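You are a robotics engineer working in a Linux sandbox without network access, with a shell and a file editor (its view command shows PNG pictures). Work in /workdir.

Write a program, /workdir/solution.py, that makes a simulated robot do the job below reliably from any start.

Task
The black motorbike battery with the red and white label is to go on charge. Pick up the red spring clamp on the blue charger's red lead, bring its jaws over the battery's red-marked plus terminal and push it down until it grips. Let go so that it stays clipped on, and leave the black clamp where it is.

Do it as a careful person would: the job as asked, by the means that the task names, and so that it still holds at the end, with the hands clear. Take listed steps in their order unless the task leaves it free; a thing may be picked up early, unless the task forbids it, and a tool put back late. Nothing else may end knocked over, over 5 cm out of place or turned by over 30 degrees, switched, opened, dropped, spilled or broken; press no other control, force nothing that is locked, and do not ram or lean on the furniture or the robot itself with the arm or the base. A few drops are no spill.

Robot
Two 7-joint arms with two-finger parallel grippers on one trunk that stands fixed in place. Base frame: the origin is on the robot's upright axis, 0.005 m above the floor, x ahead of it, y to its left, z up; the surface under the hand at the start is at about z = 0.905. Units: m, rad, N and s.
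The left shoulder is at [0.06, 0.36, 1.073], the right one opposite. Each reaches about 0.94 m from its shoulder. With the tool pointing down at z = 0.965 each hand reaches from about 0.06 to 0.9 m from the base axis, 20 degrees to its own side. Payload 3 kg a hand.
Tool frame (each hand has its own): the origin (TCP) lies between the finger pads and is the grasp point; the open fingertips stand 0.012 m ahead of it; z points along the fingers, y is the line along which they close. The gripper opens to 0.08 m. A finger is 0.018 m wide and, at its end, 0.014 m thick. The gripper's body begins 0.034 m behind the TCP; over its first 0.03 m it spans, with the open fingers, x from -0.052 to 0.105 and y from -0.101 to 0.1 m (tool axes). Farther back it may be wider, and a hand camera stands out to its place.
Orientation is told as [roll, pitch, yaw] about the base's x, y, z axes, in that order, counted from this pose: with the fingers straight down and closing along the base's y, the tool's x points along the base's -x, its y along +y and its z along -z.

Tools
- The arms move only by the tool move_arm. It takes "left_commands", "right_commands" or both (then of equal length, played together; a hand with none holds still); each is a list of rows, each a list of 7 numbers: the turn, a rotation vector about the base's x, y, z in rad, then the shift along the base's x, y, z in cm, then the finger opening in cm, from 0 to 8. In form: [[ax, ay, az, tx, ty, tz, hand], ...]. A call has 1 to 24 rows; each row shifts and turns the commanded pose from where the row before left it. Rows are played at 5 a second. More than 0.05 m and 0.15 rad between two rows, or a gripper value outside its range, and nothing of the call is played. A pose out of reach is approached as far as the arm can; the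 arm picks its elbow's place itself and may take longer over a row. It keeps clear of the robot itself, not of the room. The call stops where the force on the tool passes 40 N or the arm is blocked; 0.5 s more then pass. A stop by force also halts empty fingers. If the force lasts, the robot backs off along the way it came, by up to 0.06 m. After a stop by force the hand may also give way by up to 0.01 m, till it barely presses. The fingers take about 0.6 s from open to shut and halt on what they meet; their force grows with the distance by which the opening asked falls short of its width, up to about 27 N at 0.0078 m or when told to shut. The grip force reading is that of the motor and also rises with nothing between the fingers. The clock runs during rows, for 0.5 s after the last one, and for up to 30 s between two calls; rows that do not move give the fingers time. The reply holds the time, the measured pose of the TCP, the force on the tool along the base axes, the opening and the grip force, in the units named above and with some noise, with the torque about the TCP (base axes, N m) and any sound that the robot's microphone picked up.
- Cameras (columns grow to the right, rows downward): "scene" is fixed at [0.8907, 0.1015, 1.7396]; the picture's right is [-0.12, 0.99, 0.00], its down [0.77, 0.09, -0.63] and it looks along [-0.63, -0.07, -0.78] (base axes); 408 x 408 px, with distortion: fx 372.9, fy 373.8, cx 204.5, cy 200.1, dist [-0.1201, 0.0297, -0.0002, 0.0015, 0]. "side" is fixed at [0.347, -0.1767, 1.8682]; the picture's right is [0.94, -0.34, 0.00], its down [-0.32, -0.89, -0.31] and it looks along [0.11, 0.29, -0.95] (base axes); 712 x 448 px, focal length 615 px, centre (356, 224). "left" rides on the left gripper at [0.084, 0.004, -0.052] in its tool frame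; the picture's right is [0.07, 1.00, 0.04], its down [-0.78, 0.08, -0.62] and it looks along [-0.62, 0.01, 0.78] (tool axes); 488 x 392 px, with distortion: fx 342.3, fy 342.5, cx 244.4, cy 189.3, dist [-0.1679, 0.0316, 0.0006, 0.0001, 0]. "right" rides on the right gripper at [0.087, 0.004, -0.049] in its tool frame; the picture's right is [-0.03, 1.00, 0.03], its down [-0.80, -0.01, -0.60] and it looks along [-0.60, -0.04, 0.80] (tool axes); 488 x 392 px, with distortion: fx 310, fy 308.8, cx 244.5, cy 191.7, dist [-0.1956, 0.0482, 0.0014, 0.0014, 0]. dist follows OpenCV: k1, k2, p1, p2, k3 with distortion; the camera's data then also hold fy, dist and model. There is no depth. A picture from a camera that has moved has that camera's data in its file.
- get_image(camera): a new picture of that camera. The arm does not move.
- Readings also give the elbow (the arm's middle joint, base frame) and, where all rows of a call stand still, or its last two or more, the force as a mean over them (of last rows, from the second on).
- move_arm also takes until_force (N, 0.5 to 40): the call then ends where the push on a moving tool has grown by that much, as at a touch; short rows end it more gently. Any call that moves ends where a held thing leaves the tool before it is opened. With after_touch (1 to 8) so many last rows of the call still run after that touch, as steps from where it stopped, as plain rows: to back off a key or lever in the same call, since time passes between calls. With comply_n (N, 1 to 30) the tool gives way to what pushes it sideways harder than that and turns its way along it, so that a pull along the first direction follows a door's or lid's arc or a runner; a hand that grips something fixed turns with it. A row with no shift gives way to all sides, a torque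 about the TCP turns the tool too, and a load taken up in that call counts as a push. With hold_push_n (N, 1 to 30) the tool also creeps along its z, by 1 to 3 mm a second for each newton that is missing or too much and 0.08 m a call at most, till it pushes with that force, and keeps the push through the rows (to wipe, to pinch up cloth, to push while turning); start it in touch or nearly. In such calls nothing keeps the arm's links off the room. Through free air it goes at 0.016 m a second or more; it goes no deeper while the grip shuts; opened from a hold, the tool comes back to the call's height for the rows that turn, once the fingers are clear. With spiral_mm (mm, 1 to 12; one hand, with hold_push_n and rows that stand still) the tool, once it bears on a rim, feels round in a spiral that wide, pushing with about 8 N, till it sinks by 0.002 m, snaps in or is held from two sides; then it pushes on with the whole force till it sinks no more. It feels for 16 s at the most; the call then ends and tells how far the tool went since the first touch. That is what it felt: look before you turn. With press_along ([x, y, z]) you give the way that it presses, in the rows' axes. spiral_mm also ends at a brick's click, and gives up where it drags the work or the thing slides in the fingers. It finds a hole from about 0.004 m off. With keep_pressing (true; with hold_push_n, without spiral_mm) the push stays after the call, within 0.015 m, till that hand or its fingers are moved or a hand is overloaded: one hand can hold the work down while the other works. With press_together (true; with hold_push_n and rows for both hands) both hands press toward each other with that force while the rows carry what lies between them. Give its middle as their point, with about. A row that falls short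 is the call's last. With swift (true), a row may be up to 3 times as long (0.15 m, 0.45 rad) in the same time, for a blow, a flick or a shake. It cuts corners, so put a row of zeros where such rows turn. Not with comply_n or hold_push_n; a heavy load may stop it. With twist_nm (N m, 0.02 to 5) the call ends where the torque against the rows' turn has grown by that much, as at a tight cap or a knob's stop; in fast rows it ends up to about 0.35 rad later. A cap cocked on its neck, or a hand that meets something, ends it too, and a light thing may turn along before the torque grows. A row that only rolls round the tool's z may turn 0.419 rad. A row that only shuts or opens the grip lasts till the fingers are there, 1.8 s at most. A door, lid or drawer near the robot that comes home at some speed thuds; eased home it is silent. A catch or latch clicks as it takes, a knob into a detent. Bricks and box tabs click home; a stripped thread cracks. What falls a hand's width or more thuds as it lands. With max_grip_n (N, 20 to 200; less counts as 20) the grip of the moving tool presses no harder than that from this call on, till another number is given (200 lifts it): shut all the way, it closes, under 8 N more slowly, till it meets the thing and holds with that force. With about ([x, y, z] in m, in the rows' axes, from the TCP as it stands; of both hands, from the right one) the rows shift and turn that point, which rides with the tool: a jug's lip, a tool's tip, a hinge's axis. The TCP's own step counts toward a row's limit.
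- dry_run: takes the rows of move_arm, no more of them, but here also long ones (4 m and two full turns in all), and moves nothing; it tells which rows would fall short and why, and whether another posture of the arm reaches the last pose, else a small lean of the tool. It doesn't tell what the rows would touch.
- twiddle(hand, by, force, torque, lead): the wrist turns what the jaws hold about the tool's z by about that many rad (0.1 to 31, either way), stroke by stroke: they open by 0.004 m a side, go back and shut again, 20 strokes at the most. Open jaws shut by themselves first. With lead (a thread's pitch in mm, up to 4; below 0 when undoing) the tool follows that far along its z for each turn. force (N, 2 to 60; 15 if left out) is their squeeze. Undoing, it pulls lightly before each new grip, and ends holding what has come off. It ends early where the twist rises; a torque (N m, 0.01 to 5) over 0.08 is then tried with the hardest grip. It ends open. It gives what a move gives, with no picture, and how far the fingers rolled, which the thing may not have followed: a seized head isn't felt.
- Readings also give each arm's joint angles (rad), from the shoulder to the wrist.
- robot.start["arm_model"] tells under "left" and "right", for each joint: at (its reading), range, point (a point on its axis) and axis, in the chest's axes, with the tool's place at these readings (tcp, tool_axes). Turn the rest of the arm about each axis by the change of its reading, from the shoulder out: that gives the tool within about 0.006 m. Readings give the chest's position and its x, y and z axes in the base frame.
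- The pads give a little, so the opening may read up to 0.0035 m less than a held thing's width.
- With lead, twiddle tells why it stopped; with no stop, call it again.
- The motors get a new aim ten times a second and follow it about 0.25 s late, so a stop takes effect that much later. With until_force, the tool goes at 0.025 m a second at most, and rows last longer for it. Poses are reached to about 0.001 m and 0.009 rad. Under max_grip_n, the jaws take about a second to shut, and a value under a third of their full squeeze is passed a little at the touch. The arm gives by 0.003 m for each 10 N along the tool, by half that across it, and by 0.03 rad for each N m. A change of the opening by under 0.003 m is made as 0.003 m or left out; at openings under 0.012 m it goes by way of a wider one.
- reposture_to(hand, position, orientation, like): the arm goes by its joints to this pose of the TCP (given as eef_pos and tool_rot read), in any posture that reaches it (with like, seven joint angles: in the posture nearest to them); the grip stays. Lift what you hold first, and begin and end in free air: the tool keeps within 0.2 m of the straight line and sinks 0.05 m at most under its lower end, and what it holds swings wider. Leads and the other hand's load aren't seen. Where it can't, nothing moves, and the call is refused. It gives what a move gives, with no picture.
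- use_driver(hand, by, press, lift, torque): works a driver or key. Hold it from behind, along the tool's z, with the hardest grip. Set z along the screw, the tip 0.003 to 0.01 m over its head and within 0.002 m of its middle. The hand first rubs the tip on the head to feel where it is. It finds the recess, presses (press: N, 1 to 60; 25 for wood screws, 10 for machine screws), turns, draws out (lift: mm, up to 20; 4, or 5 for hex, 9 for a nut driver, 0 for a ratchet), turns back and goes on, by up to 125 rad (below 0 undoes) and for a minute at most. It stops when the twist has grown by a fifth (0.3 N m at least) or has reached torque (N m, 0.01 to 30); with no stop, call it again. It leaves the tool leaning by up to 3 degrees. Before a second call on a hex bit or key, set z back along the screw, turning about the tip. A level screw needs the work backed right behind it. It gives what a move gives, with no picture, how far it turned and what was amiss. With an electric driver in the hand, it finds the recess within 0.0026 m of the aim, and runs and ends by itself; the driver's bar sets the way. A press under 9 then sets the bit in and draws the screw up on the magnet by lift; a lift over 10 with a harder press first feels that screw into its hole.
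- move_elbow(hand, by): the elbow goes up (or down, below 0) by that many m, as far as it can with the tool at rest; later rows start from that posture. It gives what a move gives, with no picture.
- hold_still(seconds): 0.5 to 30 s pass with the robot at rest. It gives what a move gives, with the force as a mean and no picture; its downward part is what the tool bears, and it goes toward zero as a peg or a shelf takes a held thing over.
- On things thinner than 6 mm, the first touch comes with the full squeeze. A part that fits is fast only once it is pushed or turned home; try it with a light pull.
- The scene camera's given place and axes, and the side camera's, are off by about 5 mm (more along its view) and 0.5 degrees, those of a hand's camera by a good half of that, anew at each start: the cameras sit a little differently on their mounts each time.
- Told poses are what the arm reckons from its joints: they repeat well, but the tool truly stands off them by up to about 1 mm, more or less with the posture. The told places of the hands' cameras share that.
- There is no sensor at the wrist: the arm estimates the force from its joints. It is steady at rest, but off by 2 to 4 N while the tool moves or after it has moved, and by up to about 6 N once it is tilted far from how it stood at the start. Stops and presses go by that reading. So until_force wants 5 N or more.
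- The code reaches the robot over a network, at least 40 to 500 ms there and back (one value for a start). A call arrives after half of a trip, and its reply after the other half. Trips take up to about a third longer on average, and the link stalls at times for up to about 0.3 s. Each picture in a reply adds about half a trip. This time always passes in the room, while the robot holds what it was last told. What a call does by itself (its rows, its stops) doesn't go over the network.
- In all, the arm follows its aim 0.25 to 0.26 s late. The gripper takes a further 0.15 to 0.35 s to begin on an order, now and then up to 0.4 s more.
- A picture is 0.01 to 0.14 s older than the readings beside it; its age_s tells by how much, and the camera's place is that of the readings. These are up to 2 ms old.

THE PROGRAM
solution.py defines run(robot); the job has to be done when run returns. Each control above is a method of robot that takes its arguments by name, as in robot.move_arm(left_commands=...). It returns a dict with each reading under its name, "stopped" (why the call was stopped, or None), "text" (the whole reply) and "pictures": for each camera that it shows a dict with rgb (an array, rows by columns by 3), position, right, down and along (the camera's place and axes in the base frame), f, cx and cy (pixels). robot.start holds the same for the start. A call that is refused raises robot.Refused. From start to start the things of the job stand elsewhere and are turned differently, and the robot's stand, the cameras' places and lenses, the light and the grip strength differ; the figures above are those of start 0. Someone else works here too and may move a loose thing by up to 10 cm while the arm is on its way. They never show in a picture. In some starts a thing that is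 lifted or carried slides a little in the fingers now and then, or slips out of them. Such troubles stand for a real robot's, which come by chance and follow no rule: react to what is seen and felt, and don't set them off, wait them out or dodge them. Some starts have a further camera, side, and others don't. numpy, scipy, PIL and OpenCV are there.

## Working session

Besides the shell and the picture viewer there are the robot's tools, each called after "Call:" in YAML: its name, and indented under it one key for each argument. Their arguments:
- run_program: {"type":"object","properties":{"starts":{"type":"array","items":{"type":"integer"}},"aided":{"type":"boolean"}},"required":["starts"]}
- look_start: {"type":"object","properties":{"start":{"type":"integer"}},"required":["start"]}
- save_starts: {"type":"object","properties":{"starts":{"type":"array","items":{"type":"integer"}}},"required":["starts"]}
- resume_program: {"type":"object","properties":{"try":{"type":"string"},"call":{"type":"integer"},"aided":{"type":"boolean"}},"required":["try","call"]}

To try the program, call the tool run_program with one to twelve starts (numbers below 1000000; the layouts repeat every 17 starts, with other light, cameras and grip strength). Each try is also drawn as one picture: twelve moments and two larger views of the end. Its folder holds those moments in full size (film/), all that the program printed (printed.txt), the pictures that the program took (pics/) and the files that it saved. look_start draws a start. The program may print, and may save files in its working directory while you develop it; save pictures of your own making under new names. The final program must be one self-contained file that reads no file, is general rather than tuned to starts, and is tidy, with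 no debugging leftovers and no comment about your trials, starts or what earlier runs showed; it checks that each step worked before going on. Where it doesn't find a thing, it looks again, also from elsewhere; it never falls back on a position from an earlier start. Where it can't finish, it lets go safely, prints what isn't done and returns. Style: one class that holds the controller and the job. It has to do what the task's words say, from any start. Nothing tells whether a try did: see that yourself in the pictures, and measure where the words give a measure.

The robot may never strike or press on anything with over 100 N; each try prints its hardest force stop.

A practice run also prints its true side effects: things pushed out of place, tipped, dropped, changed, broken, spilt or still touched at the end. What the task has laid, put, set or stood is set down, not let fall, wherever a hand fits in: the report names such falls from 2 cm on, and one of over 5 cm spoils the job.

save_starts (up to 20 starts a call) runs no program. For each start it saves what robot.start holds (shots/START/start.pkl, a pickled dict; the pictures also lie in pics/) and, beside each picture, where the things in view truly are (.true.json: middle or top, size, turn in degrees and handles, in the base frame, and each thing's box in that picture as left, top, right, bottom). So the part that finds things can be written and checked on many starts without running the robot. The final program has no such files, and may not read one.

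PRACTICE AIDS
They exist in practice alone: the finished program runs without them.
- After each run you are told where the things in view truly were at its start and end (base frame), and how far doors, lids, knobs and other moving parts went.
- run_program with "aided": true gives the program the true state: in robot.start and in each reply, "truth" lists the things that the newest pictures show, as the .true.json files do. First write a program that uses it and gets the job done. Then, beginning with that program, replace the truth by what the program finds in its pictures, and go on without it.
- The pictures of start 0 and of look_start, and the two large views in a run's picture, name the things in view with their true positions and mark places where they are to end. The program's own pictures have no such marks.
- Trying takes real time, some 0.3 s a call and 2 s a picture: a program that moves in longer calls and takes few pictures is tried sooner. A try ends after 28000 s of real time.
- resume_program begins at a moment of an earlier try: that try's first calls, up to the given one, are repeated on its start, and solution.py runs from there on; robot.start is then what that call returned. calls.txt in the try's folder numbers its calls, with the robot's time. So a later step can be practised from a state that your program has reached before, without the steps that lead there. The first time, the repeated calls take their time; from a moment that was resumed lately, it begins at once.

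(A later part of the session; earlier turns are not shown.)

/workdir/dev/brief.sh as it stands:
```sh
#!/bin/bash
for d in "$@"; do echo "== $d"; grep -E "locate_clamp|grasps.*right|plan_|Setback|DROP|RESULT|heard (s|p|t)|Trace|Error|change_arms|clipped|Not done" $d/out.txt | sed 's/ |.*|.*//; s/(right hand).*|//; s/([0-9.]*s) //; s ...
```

```bash
cd /workdir && d=$(ls -d runs/* | tail -1); echo $d; grep -v "descend\|grasps.*left" $d/out.txt | sed 's/(right hand).*|//' | uniq | cut -c1-170 | head -42
```

```text
runs/020_start13
t=245.7 change_arms (0.0s) 
t=269.4 calibrate_on (0.4s) True [ 1.   -0.65  6.89] [0.02 0.02 0.  ]
t=269.4 locate_battery (5.2s) [ 440.9    -1.99 1019.36] yaw 117.7 err [-0.1   0.01  0.36]
t=282.8 locate_clamp (8.4s) [583.16 -34.64 927.64] z [-0.67  0.74 -0.01] y [-0.55 -0.49  0.68] q 0.28 err [-0.84  0.36 -0.36] tilt 90
t=282.8 grasps (0.1s) right 45.3 w33 h45 p-0.92 yaw2.4 | 46.0 w33 h54 p-0.92 yaw2.4 | 49.7 w38 h45 p-0.80 yaw2.3 | 50.0 w38 h45 p-0.92 yaw2.3
t=293.6 follow_clamp (0.1s) [584.57 -34.59 927.13] z [-0.68  0.73  0.  ] y [-0.5  -0.47  0.73] q 0.93 err [ 0.57  0.41 -0.87] tilt 90
t=300.5 follow_clamp (0.1s) [584.37 -34.34 928.77] z [-0.69  0.73 -0.01] y [-0.5  -0.47  0.73] q 0.92 err [0.37 0.66 0.77] tilt 90
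   t=304.1 STOP stopped in row 2  heard None 7.0
Setback: the hand was held up on its way down to the clamp
t=316.5 locate_battery (0.2s) [ 440.9    -1.99 1019.36] yaw 117.7 err [-0.1   0.01  0.36]
t=328.4 locate_clamp (9.2s) [583.37 -34.44 927.39] z [-0.67  0.75 -0.02] y [-0.56 -0.48  0.68] q 0.28 err [-0.63  0.56 -0.61] tilt 90
t=328.4 grasps (0.1s) right 45.3 w33 h45 p-0.92 yaw2.4 | 46.0 w33 h54 p-0.92 yaw2.4 | 49.7 w38 h45 p-0.80 yaw2.3 | 50.0 w38 h45 p-0.92 yaw2.3
t=339.6 follow_clamp (0.1s) [584.66 -34.36 927.18] z [-0.68  0.73 -0.  ] y [-0.5  -0.47  0.73] q 0.93 err [ 0.66  0.64 -0.82] tilt 90
t=346.3 follow_clamp (0.1s) [584.48 -34.22 928.92] z [-0.69  0.73 -0.01] y [-0.5  -0.47  0.73] q 0.93 err [0.48 0.78 0.92] tilt 90
   t=349.8 STOP stopped in row 2  heard None 7.0
Setback: the hand was held up on its way down to the clamp
t=362.1 locate_battery (0.2s) [ 440.9    -1.99 1019.36] yaw 117.7 err [-0.1   0.01  0.36]
t=376.1 locate_clamp (8.7s) [583.82 -34.67 927.01] z [-0.67  0.74 -0.02] y [-0.54 -0.47  0.7 ] q 0.28 err [-0.18  0.33 -0.99] tilt 90
t=376.1 grasps (0.1s) right 44.7 w38 h45 p-0.92 yaw2.2 | 45.4 w38 h54 p-0.92 yaw2.2 | 49.3 w33 h45 p-0.92 yaw2.4 | 50.0 w33 h54 p-0.92 yaw2.4
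t=387.3 follow_clamp (0.1s) [584.35 -34.   926.86] z [-0.68  0.73 -0.  ] y [-0.51 -0.47  0.72] q 0.96 err [ 0.35  1.   -1.14] tilt 90
   t=392.8 STOP stopped in row 5  heard None 7.0
Setback: the hand was held up on its way down to the clamp
t=404.3 locate_battery (0.2s) [ 440.9    -1.99 1019.36] yaw 117.7 err [-0.1   0.01  0.36]
t=416.0 locate_clamp (8.6s) [583.33 -34.53 927.24] z [-0.67  0.74 -0.01] y [-0.55 -0.48  0.68] q 0.29 err [-0.67  0.47 -0.76] tilt 90
t=416.0 grasps (0.1s) right 49.3 w33 h45 p-0.92 yaw2.4 | 49.7 w38 h45 p-0.80 yaw2.3 | 50.0 w33 h54 p-0.92 yaw2.4 | 50.4 w38 h54 p-0.80 yaw2.3
t=427.0 follow_clamp (0.1s) [584.62 -34.44 927.1 ] z [-0.69  0.73  0.  ] y [-0.5  -0.47  0.73] q 0.90 err [ 0.62  0.56 -0.9 ] tilt 90
t=433.7 follow_clamp (0.1s) [584.45 -34.38 928.59] z [-0.69  0.73 -0.01] y [-0.5  -0.46  0.73] q 0.92 err [0.45 0.62 0.59] tilt 90
   t=437.3 STOP stopped in row 2  heard None 7.0
Setback: the hand was held up on its way down to the clamp
t=449.8 locate_battery (0.2s) [ 440.9    -1.99 1019.36] yaw 117.7 err [-0.1   0.01  0.36]
t=461.8 locate_clamp (9.3s) [583.3  -34.54 927.77] z [-0.67  0.74 -0.02] y [-0.54 -0.47  0.69] q 0.28 err [-0.7   0.46 -0.23] tilt 90
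t=461.8 grasps (0.1s) right 53.3 w33 h45 p-0.92 yaw2.4 | 54.0 w33 h54 p-0.92 yaw2.4 | 61.0 w38 h45 p-1.57 yaw2.3 | 61.3 w38 h45 p1.57 yaw-0.8
t=473.2 follow_clamp (0.1s) [584.6  -34.44 926.89] z [-0.68  0.73  0.  ] y [-0.5  -0.47  0.73] q 0.93 err [ 0.6   0.56 -1.11] tilt 90
t=479.8 follow_clamp (0.1s) [584.51 -34.37 928.67] z [-0.69  0.73  0.  ] y [-0.5  -0.47  0.73] q 0.93 err [0.51 0.63 0.67] tilt 90
   t=483.4 STOP stopped in row 2  heard None 7.0
Setback: the hand was held up on its way down to the clamp
t=496.1 locate_battery (0.2s) [ 440.9    -1.99 1019.36] yaw 117.7 err [-0.1   0.01  0.36]
t=508.2 locate_clamp (9.6s) [583.16 -34.59 927.39] z [-0.67  0.75 -0.03] y [-0.55 -0.47  0.69] q 0.29 err [-0.84  0.41 -0.61] tilt 90
t=508.2 grasps (0.1s) right 49.7 w38 h45 p-0.80 yaw2.3 | 50.4 w38 h54 p-0.80 yaw2.3 | 57.3 w33 h45 p-0.92 yaw2.4 | 58.0 w33 h54 p-0.92 yaw2.4
t=519.8 follow_clamp (0.1s) [584.48 -34.21 926.21] z [-0.69  0.73  0.01] y [-0.5  -0.48  0.72] q 0.95 err [ 0.48  0.79 -1.79] tilt 90
   t=526.6 STOP stopped in row 6  heard None 7.0
Setback: the hand was held up on its way down to the clamp
```

```bash
cd /workdir; ls; wc -l src/*.py; cat src/10_head.py src/20_pictures.py src/30_battery.py
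```

```text
dev
pics
runs
shots
solution.py
src
src_v1
start0
  146 src/10_head.py
  110 src/20_pictures.py
  102 src/30_battery.py
  182 src/40_clamp.py
  532 src/50_job.py
 1072 total
"""Clip the charger's red clamp onto the plus terminal of the motorbike battery.

Poses are 4 x 4 matrices in the base frame; lengths are in metres.
"""
from itertools import product
from types import SimpleNamespace

import cv2
import numpy as np
from scipy import ndimage
from scipy.optimize import least_squares
from scipy.spatial import cKDTree
from scipy.spatial.transform import Rotation

# The battery's frame: origin in the middle of the lid, x toward the plus end, z up.
BATTERY_BOX = np.array([[-0.0765, -0.045, -0.110], [0.0765, 0.045, 0.0]])
MARK_AT = {"plus": np.array([0.030, 0.0012, 0]), "minus": np.array([-0.0306, 0.0051, 0])}
MARK_BARS = {"plus": [(0.014, 0.003), (0.003, 0.014)], "minus": [(0.0125, 0.0058)]}
MARK_PATCH = 0.010                      # half the side of the bare square round a mark
MARK_COLOUR = np.float32([2, -1, 0])    # weights of R, G and B that make both marks bright
POST_TOP = np.array([0.055, 0.0, 0.014])
MOUNT_SLACK = (0.004, 0.004, 0.006, 0.005, 0.005, 0.005)    # of a hand camera's told pose

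# The clamp's frame: origin under the jaws, z toward the handles, x along their spread.
CLAMP_BOX = np.array([[-0.016, -0.011, 0.0], [0.016, 0.011, 0.065]])
CLAMP_MIDDLE = np.array([0.0, 0.0, 0.04])
RESTING_SLACK = (0.02, 0.02, 0.003, 0.15, 0.15, 1.0)    # shifts and turns along the base's axes
HELD_SLACK = (0.005, 0.003, 0.005, 0.03, 0.2, 0.004)    # the same along the tool's axes
GOOD_FIT = 0.5          # share of the clamp's outline that has to show in a picture

UP = np.array([0.0, 0.0, 1.0])
TOOL_DOWN = np.diag([-1.0, 1.0, -1.0])
SIDE = {"right": -1.0, "left": 1.0}
WRIST_BACK, WRIST_ASIDE = 0.207, 0.088    # from the TCP to the wrist joint
EASY_STRETCH = 0.68                       # from the shoulder to the wrist joint
EASY_TWIST = 2.5                          # of the hand from the middle of its range
WIDE_OPEN = 0.08

ROUGH_BENCH_Z = 0.91    # only aims the first looks; the bench's height is then measured
SEARCH_CENTRES = [(0.53, 0.0), (0.68, 0.05), (0.40, 0.05), (0.55, 0.22), (0.55, -0.22)]
TRAVEL_HEIGHT = 0.155   # of the lowest point of hand and load over the bench
HOVER = 0.05            # of the open hand over its grasp
FINGER_ROOM = 0.022     # by which the open fingers stand wider than the clamp
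GRASP_PITCHES = (0, 0.15, -0.15, 0.3, -0.3, 0.5, -0.5, -0.8, -0.92, 1.57, -1.57)
GRASP_HEIGHTS = (0.045, 0.054)
DETOUR_COST = 15        # of setting the clamp down to grip it anew
RETREAT = 0.07          # by which the open hand rises to clear the clamp
TOUCH_N = 7.0
PRESS_N = (20.0, 32.0)
GRIPS, TRIES_A_GRIP = 3, 4


# ---------------------------------------------------------------- geometry

def pose(position=(0, 0, 0), axes=np.eye(3)):
    matrix = np.eye(4)
    matrix[:3, :3], matrix[:3, 3] = axes, position
    return matrix


def turn(vector):
    return Rotation.from_rotvec(vector).as_matrix()


def shifted(frame, shift):
    return pose(shift) @ frame


def at_height(frame, height):
    return shifted(frame, UP * (height - frame[2, 3]))


def to_base(frame, points):
    return np.asarray(points) @ frame[:3, :3].T + frame[:3, 3]


def to_local(frame, points):
    return (np.asarray(points) - frame[:3, 3]) @ frame[:3, :3]


def unit(vector):
    return vector / (np.linalg.norm(vector, axis=-1, keepdims=True) + 1e-12)


def turn_between(first, second):
    """The rotation vector that takes the axes of one pose to those of another."""
    return Rotation.from_matrix(second[:3, :3] @ first[:3, :3].T).as_rotvec()


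def apart(first, second):
    """Distance and angle between two poses."""
    return (np.linalg.norm(second[:3, 3] - first[:3, 3]),
            np.linalg.norm(turn_between(first, second)))


def swing(start, end):
    """The shortest rotation vector from one unit vector to another."""
    axis = np.cross(start, end)
    return unit(axis) * np.arctan2(np.linalg.norm(axis), start @ end)


def grid(*ticks):
    return np.stack(np.meshgrid(*ticks, indexing="ij"), axis=-1)


def corners(box):
    return grid(*np.transpose(box)).reshape(-1, 3)


def lowest_corner(frame, boxes):
    return min(to_base(frame, corners(box))[:, 2].min() for box in boxes)


def box_distance(points, box):
    """Signed distance of points from a box that is given by its low and high corner."""
    beyond = np.maximum(box[0] - points, points - box[1])
    return np.linalg.norm(np.maximum(beyond, 0), axis=-1) + np.minimum(beyond.max(axis=-1), 0)


def finger_boxes(gap):
    """Tips and roots of the two fingers in the tool's frame."""
    boxes = [[[-0.010, gap / 2, -0.012], [0.010, gap / 2 + 0.016, 0.012]],
             [[-0.012, gap / 2, -0.040], [0.012, gap / 2 + 0.028, -0.010]]]
    return [np.sort(np.multiply(box, [1, side, 1]), axis=0) for box in boxes for side in (1, -1)]


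def hand_boxes(eye, gap):
    """Fingers, body, cable box, camera, bracket and wrist in the tool's frame."""
    return finger_boxes(gap) + [np.array(box) for box in (
        [[-0.030, -0.103, -0.120], [0.030, 0.103, -0.034]],
        [[-0.055, -0.020, -0.092], [-0.030, 0.020, -0.045]],
        eye + [[-0.012, -0.025, -0.040], [0.028, 0.025, 0.004]],
        [[0.030, -0.020, -0.105], [0.080, 0.020, -0.070]],
        [[-0.050, -0.095, -0.300], [0.050, 0.095, -0.110]])]


def tilt_of(axis):
    return np.arccos(np.clip(axis[2], -1, 1))


def heading(vector):
    return np.arctan2(vector[1], vector[0])


def wrapped(angle):
    return (angle + np.pi) % (2 * np.pi) - np.pi
# ---------------------------------------------------------------- pictures

def ramp(values, zero, one):
    return np.clip((values - zero) / (one - zero), 0, 1)


def make_view(picture, mount=np.eye(4), screens=()):
    """A white-balanced picture with its camera and with maps of its colours.

    `hue` runs from purple (-1) over red (0) to yellow (1); `warm` marks red and copper alike.
    `mount` corrects the camera's told pose, in the camera's own axes.
    `screens` lists (name, pose, box) of things that hide what lies behind them.
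    """
    u, _, vt = np.linalg.svd(np.transpose([picture[key] for key in ("right", "down", "along")]))
    told = pose(picture["position"], u @ vt)
    lens = np.array([[picture["f"], 0, picture["cx"]],
                     [0, picture.get("fy", picture["f"]), picture["cy"]], [0, 0, 1.0]])
    rgb = np.float32(picture["rgb"])
    rgb /= np.median((rgb + 1) / (rgb.mean(axis=2, keepdims=True) + 1), axis=(0, 1))
    r, g, b = cv2.split(cv2.GaussianBlur(rgb, (0, 0), 0.8))
    chroma = r - np.minimum(g, b)
    hue = np.clip((g - b) / np.maximum(chroma, 1), -1, 1)
    warm = ramp(chroma / (r + 1), 0.28, 0.46) * ramp(chroma, 5, 12) * ramp(abs(hue), 0.8, 0.65)
    return SimpleNamespace(
        told=told, frame=told @ mount, lens=lens, dist=np.float64(picture.get("dist", [0] * 5)),
        rgb=rgb, chroma=chroma, hue=hue, warm=warm, red=warm * ramp(hue, 0.28, 0.18),
        copper=warm * ramp(hue, 0.05, 0.20), screens=list(screens))


def project(view, points, frame=None):
    """Pixels of points; what lies behind or far beside the camera lands outside the picture."""
    local = to_local(view.frame if frame is None else frame, points)
    x, y = np.moveaxis(local[..., :2] / np.maximum(local[..., 2:], 1e-4), -1, 0)
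    k1, k2, p1, p2, k3 = view.dist
    r2 = np.minimum(x * x + y * y, 2.0)
    gain = 1 + r2 * (k1 + r2 * (k2 + r2 * k3)) + np.clip(2 * (p1 * y + p2 * x), -0.1, 0.1)
    bent = np.stack([x * gain + p2 * r2, y * gain + p1 * r2], axis=-1)
    return np.clip(bent, -9, 9) * view.lens.diagonal()[:2] + view.lens[:2, 2]


def pixel_size(view, point):
    return np.linalg.norm(point - view.frame[:3, 3]) / view.lens[0, 0]


def sample(image, pixels):
    """Values of an image at pixels of any array shape; zero outside it."""
    flat = np.float32(pixels).reshape(-1, 2)
    rows = np.pad(flat, ((0, -len(flat) % 1024), (0, 0))).reshape(-1, 1024, 2)
    values = cv2.remap(image, rows, None, cv2.INTER_LINEAR) if len(flat) else image[:0]
    values = values.reshape(-1, *image.shape[2:])[:len(flat)]
    return values.reshape(*pixels.shape[:-1], *image.shape[2:])


def in_sight(view, points, thing=None):
    """Which points of a thing lie in the picture and behind no other thing."""
    pixels = project(view, points)
    seen = ((pixels > 4) & (pixels < np.subtract(view.warm.shape[::-1], 5))).all(axis=-1)
    for name, frame, box in view.screens:
        if name != thing:
            eye = to_local(frame, view.frame[:3, 3])
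            ray = to_local(frame, points) - eye + 1e-12
            cuts = (box[0] - eye) / ray, (box[1] - eye) / ray
            enter, leave = np.minimum(*cuts).max(axis=-1), np.maximum(*cuts).min(axis=-1)
            seen &= np.maximum(enter, 0) > np.minimum(leave, 1)
    return seen


def sight_lines(view, pixels):
    """Unit directions through pixels, in the camera's axes."""
    flat = cv2.undistortPointsIter(np.float64(pixels).reshape(-1, 1, 2), view.lens, view.dist,
                                   None, None, (cv2.TERM_CRITERIA_COUNT, 30, 0))
    return unit(np.insert(flat.reshape(np.shape(pixels)), 2, 1, axis=-1))


def raised_points(views, bench):
    """Points on the edges of what stands on the bench, by matching pictures at trial heights."""
    def window(image):
        return cv2.blur(image, (7, 7))

    heights = bench + np.arange(-0.003, 0.24, 0.003)
    rows, columns = views[0].warm.shape
    knots = grid((np.arange(50) + 0.5) * rows / 50, (np.arange(60) + 0.5) * columns / 60) - 0.5
    textures = []
    for view in views:
        grey = np.log(view.rgb.mean(axis=2) + 20)
        textures.append(cv2.GaussianBlur(grey, (0, 0), 1.0) - cv2.GaussianBlur(grey, (0, 0), 2.0))
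    cloud = []
    for view, texture in zip(views, textures):
        eye, energy = view.frame[:3, 3], window(texture ** 2) + 1e-5
        rays = sight_lines(view, knots[..., ::-1]) @ view.frame[:3, :3].T
        rays /= np.minimum(rays[..., 2:], -0.05)
        match = np.zeros((len(heights), rows, columns), np.float32)
        for layer, height in zip(match, heights):
            scores = []
            for other, its_texture in zip(views, textures):
                if other is not view:
                    pixels = np.float32(project(other, eye + rays * (height - eye[2])))
                    warped = cv2.remap(its_texture, cv2.resize(pixels, (columns, rows)), None,
                                       cv2.INTER_LINEAR)
                    scores.append(window(texture * warped)
                                  / np.sqrt(energy * (window(warped ** 2) + 1e-5)))
            layer[:] = np.mean(scores, axis=0)
        slope = np.hypot(*np.gradient(texture))
        on_edge = slope > 0.8 * cv2.dilate(slope, np.ones((7, 7)))
        best, height = match.max(axis=0), heights[match.argmax(axis=0)]
        sure = on_edge & (best > 0.8) & (best > match[:4].max(axis=0) + 0.25) & (height > bench + 0.015)
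        cloud.append(eye + cv2.resize(rays, (columns, rows))[sure] * (height[sure, None] - eye[2]))
    points = np.vstack(cloud)
    support = sum(cKDTree(part).query(points)[0] < 0.004 for part in cloud)
    return np.unique(np.round(points[support >= 3] / 0.003), axis=0) * 0.003
# ---------------------------------------------------------------- the battery

def mark_template(name, yaw, step):
    ticks = np.arange(-round(MARK_PATCH / step), round(MARK_PATCH / step) + 1) * step
    local = np.abs(grid(ticks, ticks) @ turn(UP * yaw)[:2, :2])
    depth = np.max([(np.divide(bar, 2) - local).min(axis=-1) for bar in MARK_BARS[name]], axis=0)
    return np.float32(ramp(depth, -step, step))


def battery_guesses(view, lid_z, step=0.001):
    """Poses at which one picture shows a plus and a minus as they lie on the lid."""
    plane = grid(np.arange(0.15, 1.0, step), np.arange(-0.55, 0.55, step), [lid_z])[:, :, 0]
    strength = sample(view.rgb, project(view, plane)) @ MARK_COLOUR
    spots = cv2.GaussianBlur(strength, (0, 0), 2) - cv2.GaussianBlur(strength, (0, 0), 8)
    guesses = []
    for yaw in np.arange(0, np.pi, np.pi / 24):
        plus, minus = (np.pad(cv2.matchTemplate(strength, mark_template(name, yaw, step),
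                                                cv2.TM_CCOEFF_NORMED), 10) * (spots > 8)
                       for name in ("plus", "minus"))
        minus = cv2.dilate(minus, np.ones((11, 11)))
        for axes in (turn(UP * yaw), turn(UP * (yaw - np.pi))):
            offset = np.round(axes @ (MARK_AT["plus"] - MARK_AT["minus"]) / step).astype(int)
            score = np.minimum(plus, np.roll(minus, offset[:2], axis=(0, 1)))
            best = np.unravel_index(score.argmax(), score.shape)
            guesses.append((score[best], pose(plane[best] - axes @ MARK_AT["plus"], axes)))
    guesses.sort(key=lambda guess: -guess[0])
    return [guess for guess in guesses[:3] if guess[0] > 0.55]


def spot_marks(views, battery, radius, step=0.00015):
    """Find the marks within a radius of where a pose of the battery puts them."""
    def band(image, blur):
        fine, coarse = (cv2.GaussianBlur(image, (0, 0), np.hypot(width, blur) / step)
                        for width in (0.0008, 0.004))
        return fine - coarse

    reach = round(radius / step)
    count = reach + round(MARK_PATCH / step)
    ticks = np.arange(-count, count + 1) * step
    patch = grid(ticks, ticks, [0.0])[:, :, 0]
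    marks = []
    for view, (name, place) in product(views, MARK_AT.items()):
        strength = sample(view.rgb, project(view, to_base(battery, patch + place))) @ MARK_COLOUR
        blur = pixel_size(view, to_base(battery, place))
        score = cv2.matchTemplate(band(strength, 0), band(mark_template(name, 0, step), blur),
                                  cv2.TM_CCOEFF_NORMED)
        offset = np.subtract(np.unravel_index(score.argmax(), score.shape), reach)
        found = place + np.append(offset, 0) * step
        rim = found + grid([-0.008, 0.008], [-0.008, 0.008], [0.0])
        whole = in_sight(view, to_base(battery, rim), "battery").all()
        if score.max() > 0.84 and whole and np.abs(offset).max() < reach:
            marks.append(SimpleNamespace(view=view, name=name, score=score.max(),
                                         pixel=project(view, to_base(battery, found))))
    return marks


def fit_battery(views, guess, radii, slack, calibrate=False):
    """Fit the battery's place and yaw to its marks, and on request the camera's true mount.

    The marks are sought within each of the radii in turn; those that agree are given back.
    """
    def unpack(x):
        return (pose(guess[:3, 3] + x[:3], turn(UP * x[3]) @ guess[:3, :3]),
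                pose(x[4:7], turn(x[7:])))

    def misses(x):
        battery, mount = unpack(x)
        return np.array([project(mark.view, to_base(battery, MARK_AT[mark.name]),
                                 mark.view.told @ mount if calibrate else None) - mark.pixel
                         for mark in marks])

    x = np.zeros(10)
    for radius in radii:
        marks = spot_marks(views, unpack(x)[0], radius)
        x = least_squares(lambda x: np.append(misses(x) / 0.7, x / (*slack, *MOUNT_SLACK)), x,
                          x_scale=0.01, loss="soft_l1", f_scale=2).x
    battery, mount = unpack(x)
    agreeing = [mark for mark, miss in zip(marks, misses(x)) if np.linalg.norm(miss) < 3]
    return SimpleNamespace(pose=battery, mount=mount, marks=agreeing)


def refine_battery(views, guess, calibrate=False):
    return fit_battery(views, guess, (0.02, 0.012), (1, 1, 0.02, 1), calibrate)


def confirm_battery(views, battery):
    """A closer measure of the battery's pose if it has stayed put, else None."""
    fit = fit_battery(views, battery, [0.005], (0.005, 0.005, 0.002, 0.01))
    return fit.pose if len(fit.marks) >= 2 else None


def find_battery(views, lid_z):
    """The pose of the battery on which the pictures agree best, or None."""
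    guesses = sorted((guess for view in views for guess in battery_guesses(view, lid_z)),
                     key=lambda guess: -guess[0])
    ranked = []
    for score, guess in guesses[:8]:
        fit = refine_battery(views, guess)
        both_seen = {mark.name for mark in fit.marks} == set(MARK_AT)
        if both_seen and len(fit.marks) >= 3 and abs(fit.pose[2, 3] - lid_z) < 0.04:
            ranked.append((score * sum(mark.score - 0.8 for mark in fit.marks), fit.pose))
    return max(ranked, key=lambda entry: entry[0])[1] if ranked else None
```

```bash
cd /workdir; cat src/40_clamp.py
```

```text
# ---------------------------------------------------------------- the clamp

def rounded_box(half_x, half_y, bottom, top, radius):
    ball = unit(grid(*[[-1, -0.01, 0.01, 1]] * 3).reshape(-1, 3))
    corner = np.where(ball > 0, [half_x, half_y, top], [-half_x, -half_y, bottom])
    return corner + radius * (ball - np.sign(ball))


def handle(root, lean, length, radius, bevel):
    angle = np.linspace(0, 2 * np.pi, 20, endpoint=False)
    rings = [np.column_stack([r * np.cos(angle), r * np.sin(angle), np.full(len(angle), z)])
             for r, z in ((radius, 0), (radius, length - bevel), (radius - bevel, length))]
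    return to_base(pose(root, turn([0, lean, 0])), np.vstack(rings))


HANDLE = handle([0.0066, 0, 0.028], 0.172, 0.0376, 0.0058, 0.0015)
CLAMP_PARTS = {"jaws": rounded_box(0.0117, 0.0098, 0.0, 0.018, 0.0018),
               "body": rounded_box(0.0148, 0.0078, 0.0179, 0.0319, 0.0029),
               "handle": HANDLE, "other handle": HANDLE * [-1, 1, 1]}


def hold_at(bearing, pitch, height):
    """A pose of the tool in the clamp's frame, with the TCP on the clamp's long axis."""
    return pose(UP * height, turn(UP * bearing) @ turn([0, pitch, 0]) @ TOOL_DOWN)


def width_at(hold):
    return np.ptp(corners(CLAMP_BOX) @ hold[:3, 1])


def part_outline(view, clamp, part):
    """Evenly spaced points of a convex part on its outline, with the outline's sides."""
    pixels = project(view, to_base(clamp, part))
    ring = cv2.convexHull(np.float32(pixels), returnPoints=False)[:, 0]
    ring = np.append(ring, ring[0])
    sides = np.diff(pixels[ring], axis=0)
    normals = unit(sides[:, ::-1] * [1, -1])
    along = np.append(0, np.cumsum(np.linalg.norm(sides, axis=1) + 1e-9))
    at = np.linspace(0, along[-1], 80, endpoint=False)
    points = np.column_stack([np.interp(at, along, column) for column in part[ring].T])
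    return SimpleNamespace(points=points, outward=normals[np.searchsorted(along, at, "right") - 1],
                           normals=normals, limits=np.sum(normals * pixels[ring[:-1]], axis=1))


def clamp_edges(view, clamp):
    """Where the clamp should show an edge.

    Gives points on it, outward directions in the picture, which points belong to the jaws
    and which lie on the seam between jaws and body.
    """
    outlines = {name: part_outline(view, clamp, part) for name, part in CLAMP_PARTS.items()}
    from_above = to_local(clamp, view.frame[:3, 3])[2] > CLAMP_PARTS["body"][:, 2].min()
    front, back = ("body", "jaws") if from_above else ("jaws", "body")
    edges = []
    for name, own in outlines.items():
        points = to_base(clamp, own.points)
        beyond = project(view, points) + np.reshape([0.5, 3.0], (2, 1, 1)) * own.outward
        over = {key: (beyond @ other.normals.T < other.limits).all(axis=-1)
                for key, other in outlines.items() if key != name}
        seam = over.pop(back) if name == front else np.zeros(beyond.shape[:2], bool)
        keep = (~np.any(list(over.values()), axis=(0, 1)) & (seam[0] == seam[1])
                & in_sight(view, points, "clamp"))
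        edges.append((own.points[keep], own.outward[keep], np.full(keep.sum(), name == "jaws"),
                      seam[0, keep]))
    return [np.concatenate(column) for column in zip(*edges)]


def match_edges(view, clamp, reach):
    """The clamp's expected edges, how many pixels farther out they show, and how surely."""
    points, outward, of_jaws, on_seam = clamp_edges(view, clamp)
    reach = max(reach / pixel_size(view, to_base(clamp, CLAMP_MIDDLE)), 2.5)
    steps = np.arange(-reach - 5, reach + 5, 0.25)
    lines = project(view, to_base(clamp, points))[:, None] + steps[:, None] * outward[:, None]
    rgb, chroma, hue, warm, red, copper = (sample(image, lines) for image in (
        view.rgb, view.chroma, view.hue, view.warm, view.red, view.copper))
    d_rgb, d_chroma, d_hue = (ndimage.gaussian_filter1d(line, 3, axis=1, order=1)
                              for line in (rgb, chroma, hue))
    contrast = np.linalg.norm(d_rgb, axis=-1)
    contrast /= contrast.max(axis=1, keepdims=True) + 1
    fading = d_chroma < -0.008 * (chroma.max(axis=1, keepdims=True) + 10)
    hue_change = np.minimum(40 * np.where(of_jaws[:, None], -d_hue, d_hue), 2)
    warm_outside = np.roll(warm, -16, axis=1) > 0.7
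    strength = np.where(on_seam[:, None], hue_change * warm_outside,
                        contrast * np.where(warm_outside, hue_change > 0.15, fading))
    own_inside = np.roll(np.where(of_jaws[:, None], copper, red), 8, axis=1) > 0.3
    peak = strength == ndimage.maximum_filter1d(strength, 5, axis=1)
    score = strength * (own_inside & peak & (abs(steps) < reach)) * (1 - 0.6 * abs(steps) / reach)
    trust = (score.max(axis=1) > 0.15) * np.where(on_seam, 0.5, 1.0)    # the jaws mirror the body
    return points, outward, steps[score.argmax(axis=1)], trust


def fit_clamp(views, guess, slack=RESTING_SLACK, axes=np.eye(3)):
    """Fit the clamp's outline to pictures; `slack` allows shifts and turns along given axes.

    `quality` is the share of the outline in sight that lies on an edge of the right colours.
    """
    def moved(x):
        middle = to_base(guess, CLAMP_MIDDLE)
        return pose(middle + axes @ x[:3], turn(axes @ x[3:])) @ shifted(guess, -middle)

    x = np.zeros(6)
    for reach in (0.008, 0.005, 0.003, 0.002, 0.001, 0.001):
        normal, pull = np.diag(np.power(slack, -2.0)), -x * np.power(slack, -2.0)
        nudged = [moved(x + nudge) for nudge in np.vstack([np.zeros(6), 1e-5 * np.eye(6)])]
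        hits = []
        for view in views:
            points, outward, off, trust = match_edges(view, nudged[0], reach)
            pixels = project(view, [to_base(clamp, points) for clamp in nudged])
            slope = np.sum((pixels[1:] - pixels[0]) * outward, axis=-1) / 1e-5
            spread = max(1.0, 0.4 * reach / pixel_size(view, to_base(guess, CLAMP_MIDDLE)))
            weight = 0.5 * trust / (1 + (off / spread) ** 2)
            normal += slope * weight @ slope.T
            pull += slope * weight @ off
            hits.append((trust > 0) & (abs(off) < 1.5))
        x = x + np.linalg.solve(normal, pull)
    hits = np.concatenate(hits)
    return SimpleNamespace(pose=moved(x), quality=hits.sum() / max(len(hits), 60),
                           hidden=len(hits) < 60)


def seen_share(views, images, points):
    """The mean of one image a view at points, over the views that have them in sight."""
    seen = np.array([in_sight(view, points, "clamp") for view in views])
    values = [sample(image, project(view, points)) for view, image in zip(views, images)]
    return np.sum(values * seen, axis=0) / np.maximum(seen.sum(axis=0), 2)


def thick_red(view):
    """Red patches that are wider than the lead."""
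    disc = cv2.getStructuringElement(cv2.MORPH_ELLIPSE, (7, 7))
    return cv2.morphologyEx(view.red, cv2.MORPH_OPEN, disc)


def red_spots(views, places, count):
    """Places, well apart, where the pictures agree on a thick red thing, best with copper by it."""
    images = []
    for view in views:
        copper = cv2.erode(view.copper, np.ones((2, 2)))
        near_copper = cv2.dilate(copper, np.ones((35, 35)))
        images.append(cv2.GaussianBlur(thick_red(view), (0, 0), 2) * (0.5 + 0.5 * near_copper))
    score = seen_share(views, images, places)
    spots = []
    while len(spots) < count and score.max() > 0.3:
        spots.append(places[score.argmax()])
        score[np.linalg.norm((places - spots[-1])[:, :2], axis=1) < 0.04] = 0
    return spots


def resting_guesses(views, spot, ground):
    """The likeliest poses near a spot of a clamp that stands, lies flat or lies on edge."""
    red = np.vstack([grid([-0.011, 0.011], [-0.005, 0.005], [0.026]).reshape(-1, 3),
                     grid([-0.010, 0.010], [0], [0.044]).reshape(-1, 3),
                     grid([-0.014, 0.014], [0], [0.062]).reshape(-1, 3)])
    copper = grid([-0.009, 0.009], [-0.007, 0.007], [0.002]).reshape(-1, 3)
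    probes = [(red, [thick_red(view) + 0.3 * view.red for view in views]),
              (copper, [0.6 * view.warm - 0.3 * view.red for view in views])]
    ticks = np.arange(-0.024, 0.025, 0.004)
    middles = (grid(ticks, ticks, [0]) + [*spot[:2], ground]).reshape(-1, 1, 3)
    for tip, span in (([0, 0, 0], 1), ([np.pi / 2, 0, 0], 2), ([0, np.pi / 2, 0], 2)):
        axes = turn(np.outer(np.arange(0, span, 1 / 12) * np.pi, UP)) @ turn(tip)
        height = -((corners(CLAMP_BOX) - CLAMP_MIDDLE) @ axes[0, 2]).min()
        feet = middles + UP * height - axes @ CLAMP_MIDDLE
        score = sum(seen_share(views, images, feet[:, :, None] + points @ axes.transpose(0, 2, 1))
                    .mean(axis=-1) for points, images in probes)
        place, way = np.unravel_index(score.argmax(), score.shape)
        yield pose(feet[place, way], axes[way])


def find_clamp(views, battery):
    """The pose of the red clamp anywhere on the bench or on the battery, or None."""
    lid = battery[2, 3]
    bench = lid + BATTERY_BOX[0, 2]
    heights = np.array([0.012, 0.027, 0.042])
    on_bench = grid(np.arange(0.2, 1.0, 0.005), np.arange(-0.55, 0.55, 0.005), bench + heights)
    on_lid = to_base(battery, grid(*(np.arange(-half, half, 0.005) for half in (0.08, 0.05)), heights))
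    guesses = [guess for places, ground, count in ((on_bench, bench, 5), (on_lid, lid + 0.007, 2))
               for spot in red_spots(views, places.reshape(-1, 3), count)
               for guess in resting_guesses(views, spot, ground)]
    fits = sorted((fit_clamp(views, guess) for guess in guesses), key=lambda fit: -fit.quality)
    fits = [fit_clamp(views, fit.pose) for fit in fits[:3]]
    best = max(fits, key=lambda fit: fit.quality, default=None)
    return best.pose if best and best.quality > GOOD_FIT else None
```

```bash
cd /workdir; sed -n 1,330p src/50_job.py
```

```text
# ---------------------------------------------------------------- the job

class ClampJob:
    """Drives one arm at a time. A step that fails raises RuntimeError and is tried afresh."""

    def __init__(self, robot):
        self.robot = robot
        self.readings = dict(robot.start)
        self.arms = {}
        for name, side in SIDE.items():
            tool = self.tool(name)
            view = make_view(robot.start["pictures"][name])
            shoulder = robot.start["arm_model"][name]["point"][0]
            self.arms[name] = SimpleNamespace(
                name=name, side=side, shoulder=np.add(robot.start["chest position"], shoulder),
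                aim=tool, opening=WIDE_OPEN, first_view=view,
                camera=np.linalg.inv(tool) @ view.told, mount=np.eye(4), calibrated=False)
        self.arm = self.arms["left"]
        self.bench = ROUGH_BENCH_Z
        self.battery = None
        self.clamp = None           # where it last rested
        self.home = None            # where it was first found
        self.grip = None            # its pose in the tool's frame while it is held
        self.clipped = False
        self.views = []             # of the latest survey
        self.clutter = np.zeros((0, 3))
        self.tried = []             # poses of the tool that have had their chance

    # ------------------------------------------------------------ moving

    def tool(self, name=None):
        name = name or self.arm.name
        axes = Rotation.from_euler("xyz", self.readings[f"{name}_tool_rot"]).as_matrix()
        return pose(self.readings[f"{name}_eef_pos"], axes @ TOOL_DOWN)

    def gap(self):
        return self.readings[f"{self.arm.name}_finger_gap"]

    def other_arm(self):
        return next(arm for arm in self.arms.values() if arm is not self.arm)

    def yaw_and_lean(self, tool, arm):
        """The tool's yaw within the wrist's range, its twist from mid-range, and its lean."""
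        lean = swing(-UP, tool[:3, 2])
        middle = heading(tool[:3, 3] - arm.shoulder) - arm.side * np.pi / 4
        twist = wrapped(heading(turn(-lean) @ -tool[:3, 0]) - middle)
        return middle + twist, twist, lean

    def path(self, start, goal, count):
        """Poses from start to goal that turn the hand the way round that its wrist allows."""
        ends = []
        for end in (start, goal):
            yaw, _, lean = self.yaw_and_lean(end, self.arm)
            ends.append([*end[:3, 3], *lean, yaw])
        return [pose(at[:3], turn(at[3:6]) @ turn(UP * at[6]) @ TOOL_DOWN)
                for at in np.linspace(*ends, count + 1)]

    def commands(self, poses):
        rows = [[*turn_between(a, b).tolist(), *((b - a)[:3, 3] * 100).tolist(),
                 float(self.arm.opening * 100)] for a, b in zip(poses, poses[1:])]
        return {f"{self.arm.name}_commands": rows}

    def move(self, goal, step=None, **options):
        """Move straight to a pose, `step` metres a row. Tells why the move stopped, if it did."""
        step = step or (0.04 if self.grip is None else 0.02)
        coarse = self.path(self.arm.aim, goal, 8)
        distance, angle = np.max([apart(a, b) for a, b in zip(coarse, coarse[1:])], axis=0) * 8
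        count = max(1, int(np.ceil(max(distance / step, angle / min(0.13, 6 * step)))))
        poses = self.path(self.arm.aim, goal, count)
        for first in range(0, count, 24):
            reply = self.robot.move_arm(**self.commands(poses[first:first + 25]), **options)
            self.readings.update(reply)
            heard, stopped = str(reply.get("heard")), reply["stopped"]
            self.clipped = "pop" not in heard and (self.clipped or "snap" in heard)
            cut_short = stopped or "out of reach" in reply["text"]
            if cut_short:
                break
        strayed = not options and apart(goal, self.tool())[0] > 0.005
        self.arm.aim = self.tool() if cut_short or strayed else goal
        if self.grip is not None and (self.gap() < 0.012 or "left the tool" in str(stopped)):
            self.set_fingers(2 * FINGER_ROOM)
            raise RuntimeError("the clamp slipped out of the fingers")
        return stopped

    def go(self, goal, step=None, shortfall=0.01):
        """Move through free air."""
        if max(apart(goal, self.arm.aim)) > 0.0001:
            stopped = self.move(goal, step)
            if stopped or apart(goal, self.tool())[0] > shortfall:
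                raise RuntimeError(f"the hand did not get through: {stopped or 'out of reach'}")

    def descend(self, goal, step, force=TOUCH_N):
        """Line up over a pose and go down to it. Tells whether a touch ended that early."""
        self.go(at_height(goal, self.arm.aim[2, 3]), 0.01)
        touched = bool(self.move(goal, step, until_force=force))
        if touched:
            self.arm.aim = at_height(goal, self.tool()[2, 3])
        return touched

    def set_fingers(self, opening):
        self.grip, self.arm.opening = None, min(opening, WIDE_OPEN)
        self.move(self.arm.aim)

    def boxes(self, arm, gap):
        return hand_boxes((arm.camera @ arm.mount)[:3, 3], gap)

    def lowest(self, tool):
        """The height of the lowest point of hand and load."""
        load = np.inf if self.grip is None else lowest_corner(tool @ self.grip, [CLAMP_BOX])
        return min(load, lowest_corner(tool, self.boxes(self.arm, WIDE_OPEN)))

    def route(self, goal):
        """Poses over the tool and over a goal between which hand and load clear the battery."""
        hang = max(tool[2, 3] - self.lowest(tool) for tool in self.path(self.arm.aim, goal, 6))
        level = self.bench + TRAVEL_HEIGHT + hang
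        return [at_height(end, max(level, end[2, 3])) for end in (self.arm.aim, goal)]

    def travel(self, goal):
        """Rise, then go as near as the arm reaches to a pose, or to above it if it lies low."""
        risen, arrived = self.route(goal)
        self.go(risen)
        self.go(arrived, shortfall=np.inf)

    def in_reach(self, stops):
        poses = [self.arm.aim]
        for stop in stops:
            poses += self.path(poses[-1], stop, 3)[1:]
        try:
            return "fall short" not in self.robot.dry_run(**self.commands(poses))["text"]
        except self.robot.Refused:
            return False

    def change_arms(self):
        """Park this arm out of the way and go on with the other."""
        self.travel(pose([0.40, 0.58 * self.arm.side, self.bench + 0.37], TOOL_DOWN))
        self.arm = self.other_arm()

    # ------------------------------------------------------------ looking

    def look(self):
        picture = self.robot.get_image(camera=self.arm.name)["pictures"][self.arm.name]
        screens = [("finger", self.tool(), box) for box in finger_boxes(self.gap())]
        if self.grip is not None:
            screens.append(("clamp", self.tool() @ self.grip, CLAMP_BOX))
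        if self.battery is not None:
            screens.append(("battery", self.battery, BATTERY_BOX))
        return make_view(picture, self.arm.mount, screens)

    def viewpoint(self, target, axes, distance, row=0.4):
        """A pose that shows a point on a row of the picture, leaning as far as the reach needs."""
        view = self.arm.first_view
        line = sight_lines(view, np.multiply(view.warm.shape[::-1], [0.5, row]))
        offset = axes @ to_base(self.arm.camera @ self.arm.mount, line * distance)
        outward = unit(np.cross(target - self.arm.shoulder, UP))
        for lean in turn(np.outer(np.arange(0, 0.8, 0.04), outward)):
            tool = pose(target - lean @ offset, lean @ axes)
            tool[2, 3] += max(0, self.bench + TRAVEL_HEIGHT - self.lowest(tool))
            if self.stretch(tool, self.arm) < EASY_STRETCH:
                break
        return tool

    def look_from(self, tools):
        views = []
        for tool in tools:
            self.travel(tool)
            views.append(self.look())
        return views

    def survey(self, centre, axes):
        """Four pictures of the bench round a place, from high up."""
        spread = [(0.07, -0.06), (-0.04, -0.08), (-0.07, 0.06), (0.04, 0.08)]
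        self.views = self.look_from(self.viewpoint(np.append(at, self.bench), axes, 0.48)
                                    for at in np.add(centre, spread))

    def searches(self, *hints):
        """Centres and tool axes of surveys, the likeliest first; some look behind the battery."""
        searches = [(hint[:2, 3], TOOL_DOWN) for hint in hints if hint is not None][:1]
        if self.battery is not None:
            camera_down = turn([0, -0.7, 0]) @ turn(UP * -2.7 * self.arm.side) @ TOOL_DOWN
            searches.append((self.battery[:2, 3] + (0.05, 0), camera_down))
        return searches + [(centre, TOOL_DOWN) for centre in SEARCH_CENTRES]

    def locate_battery(self):
        for centre, axes in self.searches(self.battery):
            self.survey(centre, axes)
            battery = self.battery
            if battery is None or confirm_battery(self.views, battery) is None:
                battery = find_battery(self.views, self.bench - BATTERY_BOX[0, 2])
            if battery is not None and not self.arm.calibrated:
                battery = self.calibrate_on(battery)
            if battery is not None:
                self.battery, self.bench = battery, battery[2, 3] + BATTERY_BOX[0, 2]
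                for view in self.views:
                    view.frame = view.told @ self.arm.mount
                    view.screens = [screen for screen in view.screens if screen[0] != "battery"]
                    view.screens.append(("battery", battery, BATTERY_BOX))
                return
        raise RuntimeError("the battery was not found")

    def calibrate_on(self, battery):
        """See the lid's marks from several sides: that tells how the camera truly sits."""
        side = self.arm.side
        turns = [[0, 0, 0.6 * side], [0.3, 0, 0], [-0.3, 0, 0], [0, 0, -1.7 * side]]
        views = self.look_from(self.viewpoint(battery[:3, 3], turn(vector) @ TOOL_DOWN, 0.22)
                               for vector in turns)
        fit = refine_battery(views, battery, calibrate=True)
        if len(fit.marks) < 6 or len({id(mark.view) for mark in fit.marks}) < len(views):
            return None
        self.arm.mount, self.arm.calibrated = fit.mount, True
        return fit.pose

    def locate_clamp(self):
        """Find the clamp in a survey made right over it, and what stands round it."""
        for centre, axes in self.searches(find_clamp(self.views, self.battery), self.clamp):
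            self.survey(centre, axes)
            clamp = find_clamp(self.views, self.battery)
            if clamp is not None and np.linalg.norm(clamp[:2, 3] - centre) > 0.07:
                self.survey(clamp[:2, 3], axes)
                clamp = find_clamp(self.views, self.battery)
            if clamp is not None:
                points = raised_points(self.views, self.bench)
                other = ((box_distance(to_local(clamp, points), CLAMP_BOX) > 0.02)
                         & (box_distance(to_local(self.battery, points), BATTERY_BOX) > 0.02))
                self.clamp, self.clutter = clamp, points[other]
                self.home = clamp[:3, 3] if self.home is None else self.home
                return
        raise RuntimeError("the red clamp was not found")

    def follow_clamp(self, views, allowance):
        """Refine the clamp's pose from nearer; it has to be about where it was."""
        views.append(self.look())
        latest = fit_clamp(views[-1:], self.clamp)
        if not latest.hidden:
            if latest.quality < GOOD_FIT or apart(latest.pose, self.clamp)[0] > allowance:
                raise RuntimeError("the clamp is no longer where it was seen")
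            self.clamp = fit_clamp(views, self.clamp).pose

    def measure_grip(self, view):
        """See how the clamp sits in the fingers now."""
        def fit_from(pitch, drop):
            guess = tool @ pose([0, 0, drop], turn([0, pitch, 0])) @ self.grip
            return fit_clamp([view], guess, HELD_SLACK, tool[:3, :3])

        tool = self.tool()
        best = fit_from(0, 0)
        if best.quality < 0.8:
            slides = product(np.linspace(-0.6, 0.6, 7), (-0.01, 0, 0.01, 0.02))
            slid = max((fit_from(*slide) for slide in slides), key=lambda fit: fit.quality)
            if slid.quality > best.quality + 0.08:
                best = slid
        if best.quality > 0.4:
            self.grip = np.linalg.inv(tool) @ best.pose
        elif not best.hidden:
            raise RuntimeError("the clamp is not seen in the fingers")

    def measure_battery(self, axes):
        """See the marks with the hand turned as it will press, so that camera errors cancel."""
        def look_twice(distance, spread):
            targets = self.battery[:3, 3] + np.outer([-spread, spread], axes[:, 1])
            return self.look_from(self.viewpoint(at, axes, distance, 0.27) for at in targets)

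        for spread in (0.035, 0.05, 0.02):
            views = look_twice(0.16, spread)
            self.measure_grip(views[-1])
            battery = confirm_battery(views, self.battery)
            if battery is not None:
                self.battery = battery
                return
            battery = find_battery(views + look_twice(0.27, 2 * spread), self.battery[2, 3])
            if battery is not None:
                self.battery = at_height(battery, self.battery[2, 3])
        raise RuntimeError("the battery's marks are not in sight")

    # ------------------------------------------------------------ planning

    def stretch(self, tool, arm):
        wrist = to_base(tool, [0, 0, -WRIST_BACK])
        inward = arm.shoulder + 0.15 * UP - wrist
        wrist += WRIST_ASIDE * unit(inward - tool[:3, 2] * (inward @ tool[:3, 2]))
        return np.linalg.norm(wrist - arm.shoulder)

    def strain(self, tool, arm):
        """A cost for a pose near the end of the arm's reach or of the wrist's range."""
        return ((max(0, self.stretch(tool, arm) - EASY_STRETCH + 0.01) / 0.01) ** 2
                + (max(0, abs(self.yaw_and_lean(tool, arm)[1]) - EASY_TWIST) / 0.1) ** 2)

    def staleness(self, tool):
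        """A cost for a pose like those that have been tried more than once."""
        count = sum(np.less(apart(tool, other), (0.03, 0.4)).all() for other in self.tried)
        return 4 * max(0, count - 1)

    def obstacles(self):
        """Points of the battery and of the clutter, with what stands under them."""
        lid = grid(*(np.linspace(low, high, 16) for low, high in BATTERY_BOX.T[:2]), [0.0])
        posts = grid([-0.062, -0.048, 0.048, 0.062], [-0.007, 0.007], [POST_TOP[2]])
        battery = to_base(self.battery, np.vstack([lid.reshape(-1, 3), posts.reshape(-1, 3)]))
        tops = np.vstack([battery, np.unique(np.round(self.clutter / 0.005), axis=0) * 0.005])
        points = np.vstack([tops - UP * depth for depth in (0, 0.025, 0.05, 0.08)])
        return points[points[:, 2] > self.bench + 0.01]

    def crowding(self, tool, boxes, obstacles):
        """A cost for boxes of the hand coming near other things or into the bench."""
        if lowest_corner(tool, boxes) < self.bench + 0.001:
            return np.inf
        local = to_local(tool, obstacles)
        local = local[np.linalg.norm(local[:, :2], axis=1) < 0.15]
        room = min(box_distance(local, box).min(initial=1) for box in boxes)
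        return 8 * ramp(room, 0.02, 0) ** 2 + 30 * ramp(room, 0.002, -0.008)

    def on_post(self, yaw=0.0):
        return pose(to_base(self.battery, POST_TOP), turn(UP * yaw))

    def presses(self, arm, grip, tool):
        """(cost, pose) of the tool with the clamp upright on the post, the easiest first."""
        yaw = self.yaw_and_lean(tool, arm)[0]
        first = yaw - self.yaw_and_lean(self.on_post() @ np.linalg.inv(grip), arm)[0]
        options = []
        for change in np.arange(-1, 1, 1 / 8) * np.pi:
            press = self.on_post(first + change) @ np.linalg.inv(grip)
            cost = self.strain(shifted(press, UP * 0.05), arm)
            options.append((cost + 0.3 * abs(self.yaw_and_lean(press, arm)[0] - yaw), press))
        return sorted(options, key=lambda option: option[0])

    def grasp_pose(self, hold):
        """The tool at a hold on the resting clamp, with the fingertips off the bench."""
        tool = self.clamp @ hold
        ground = max(self.bench, lowest_corner(self.clamp, [CLAMP_BOX]))
        tips = lowest_corner(tool, finger_boxes(width_at(hold) + FINGER_ROOM))
        return shifted(tool, UP * max(0, ground + 0.002 - tips))
```

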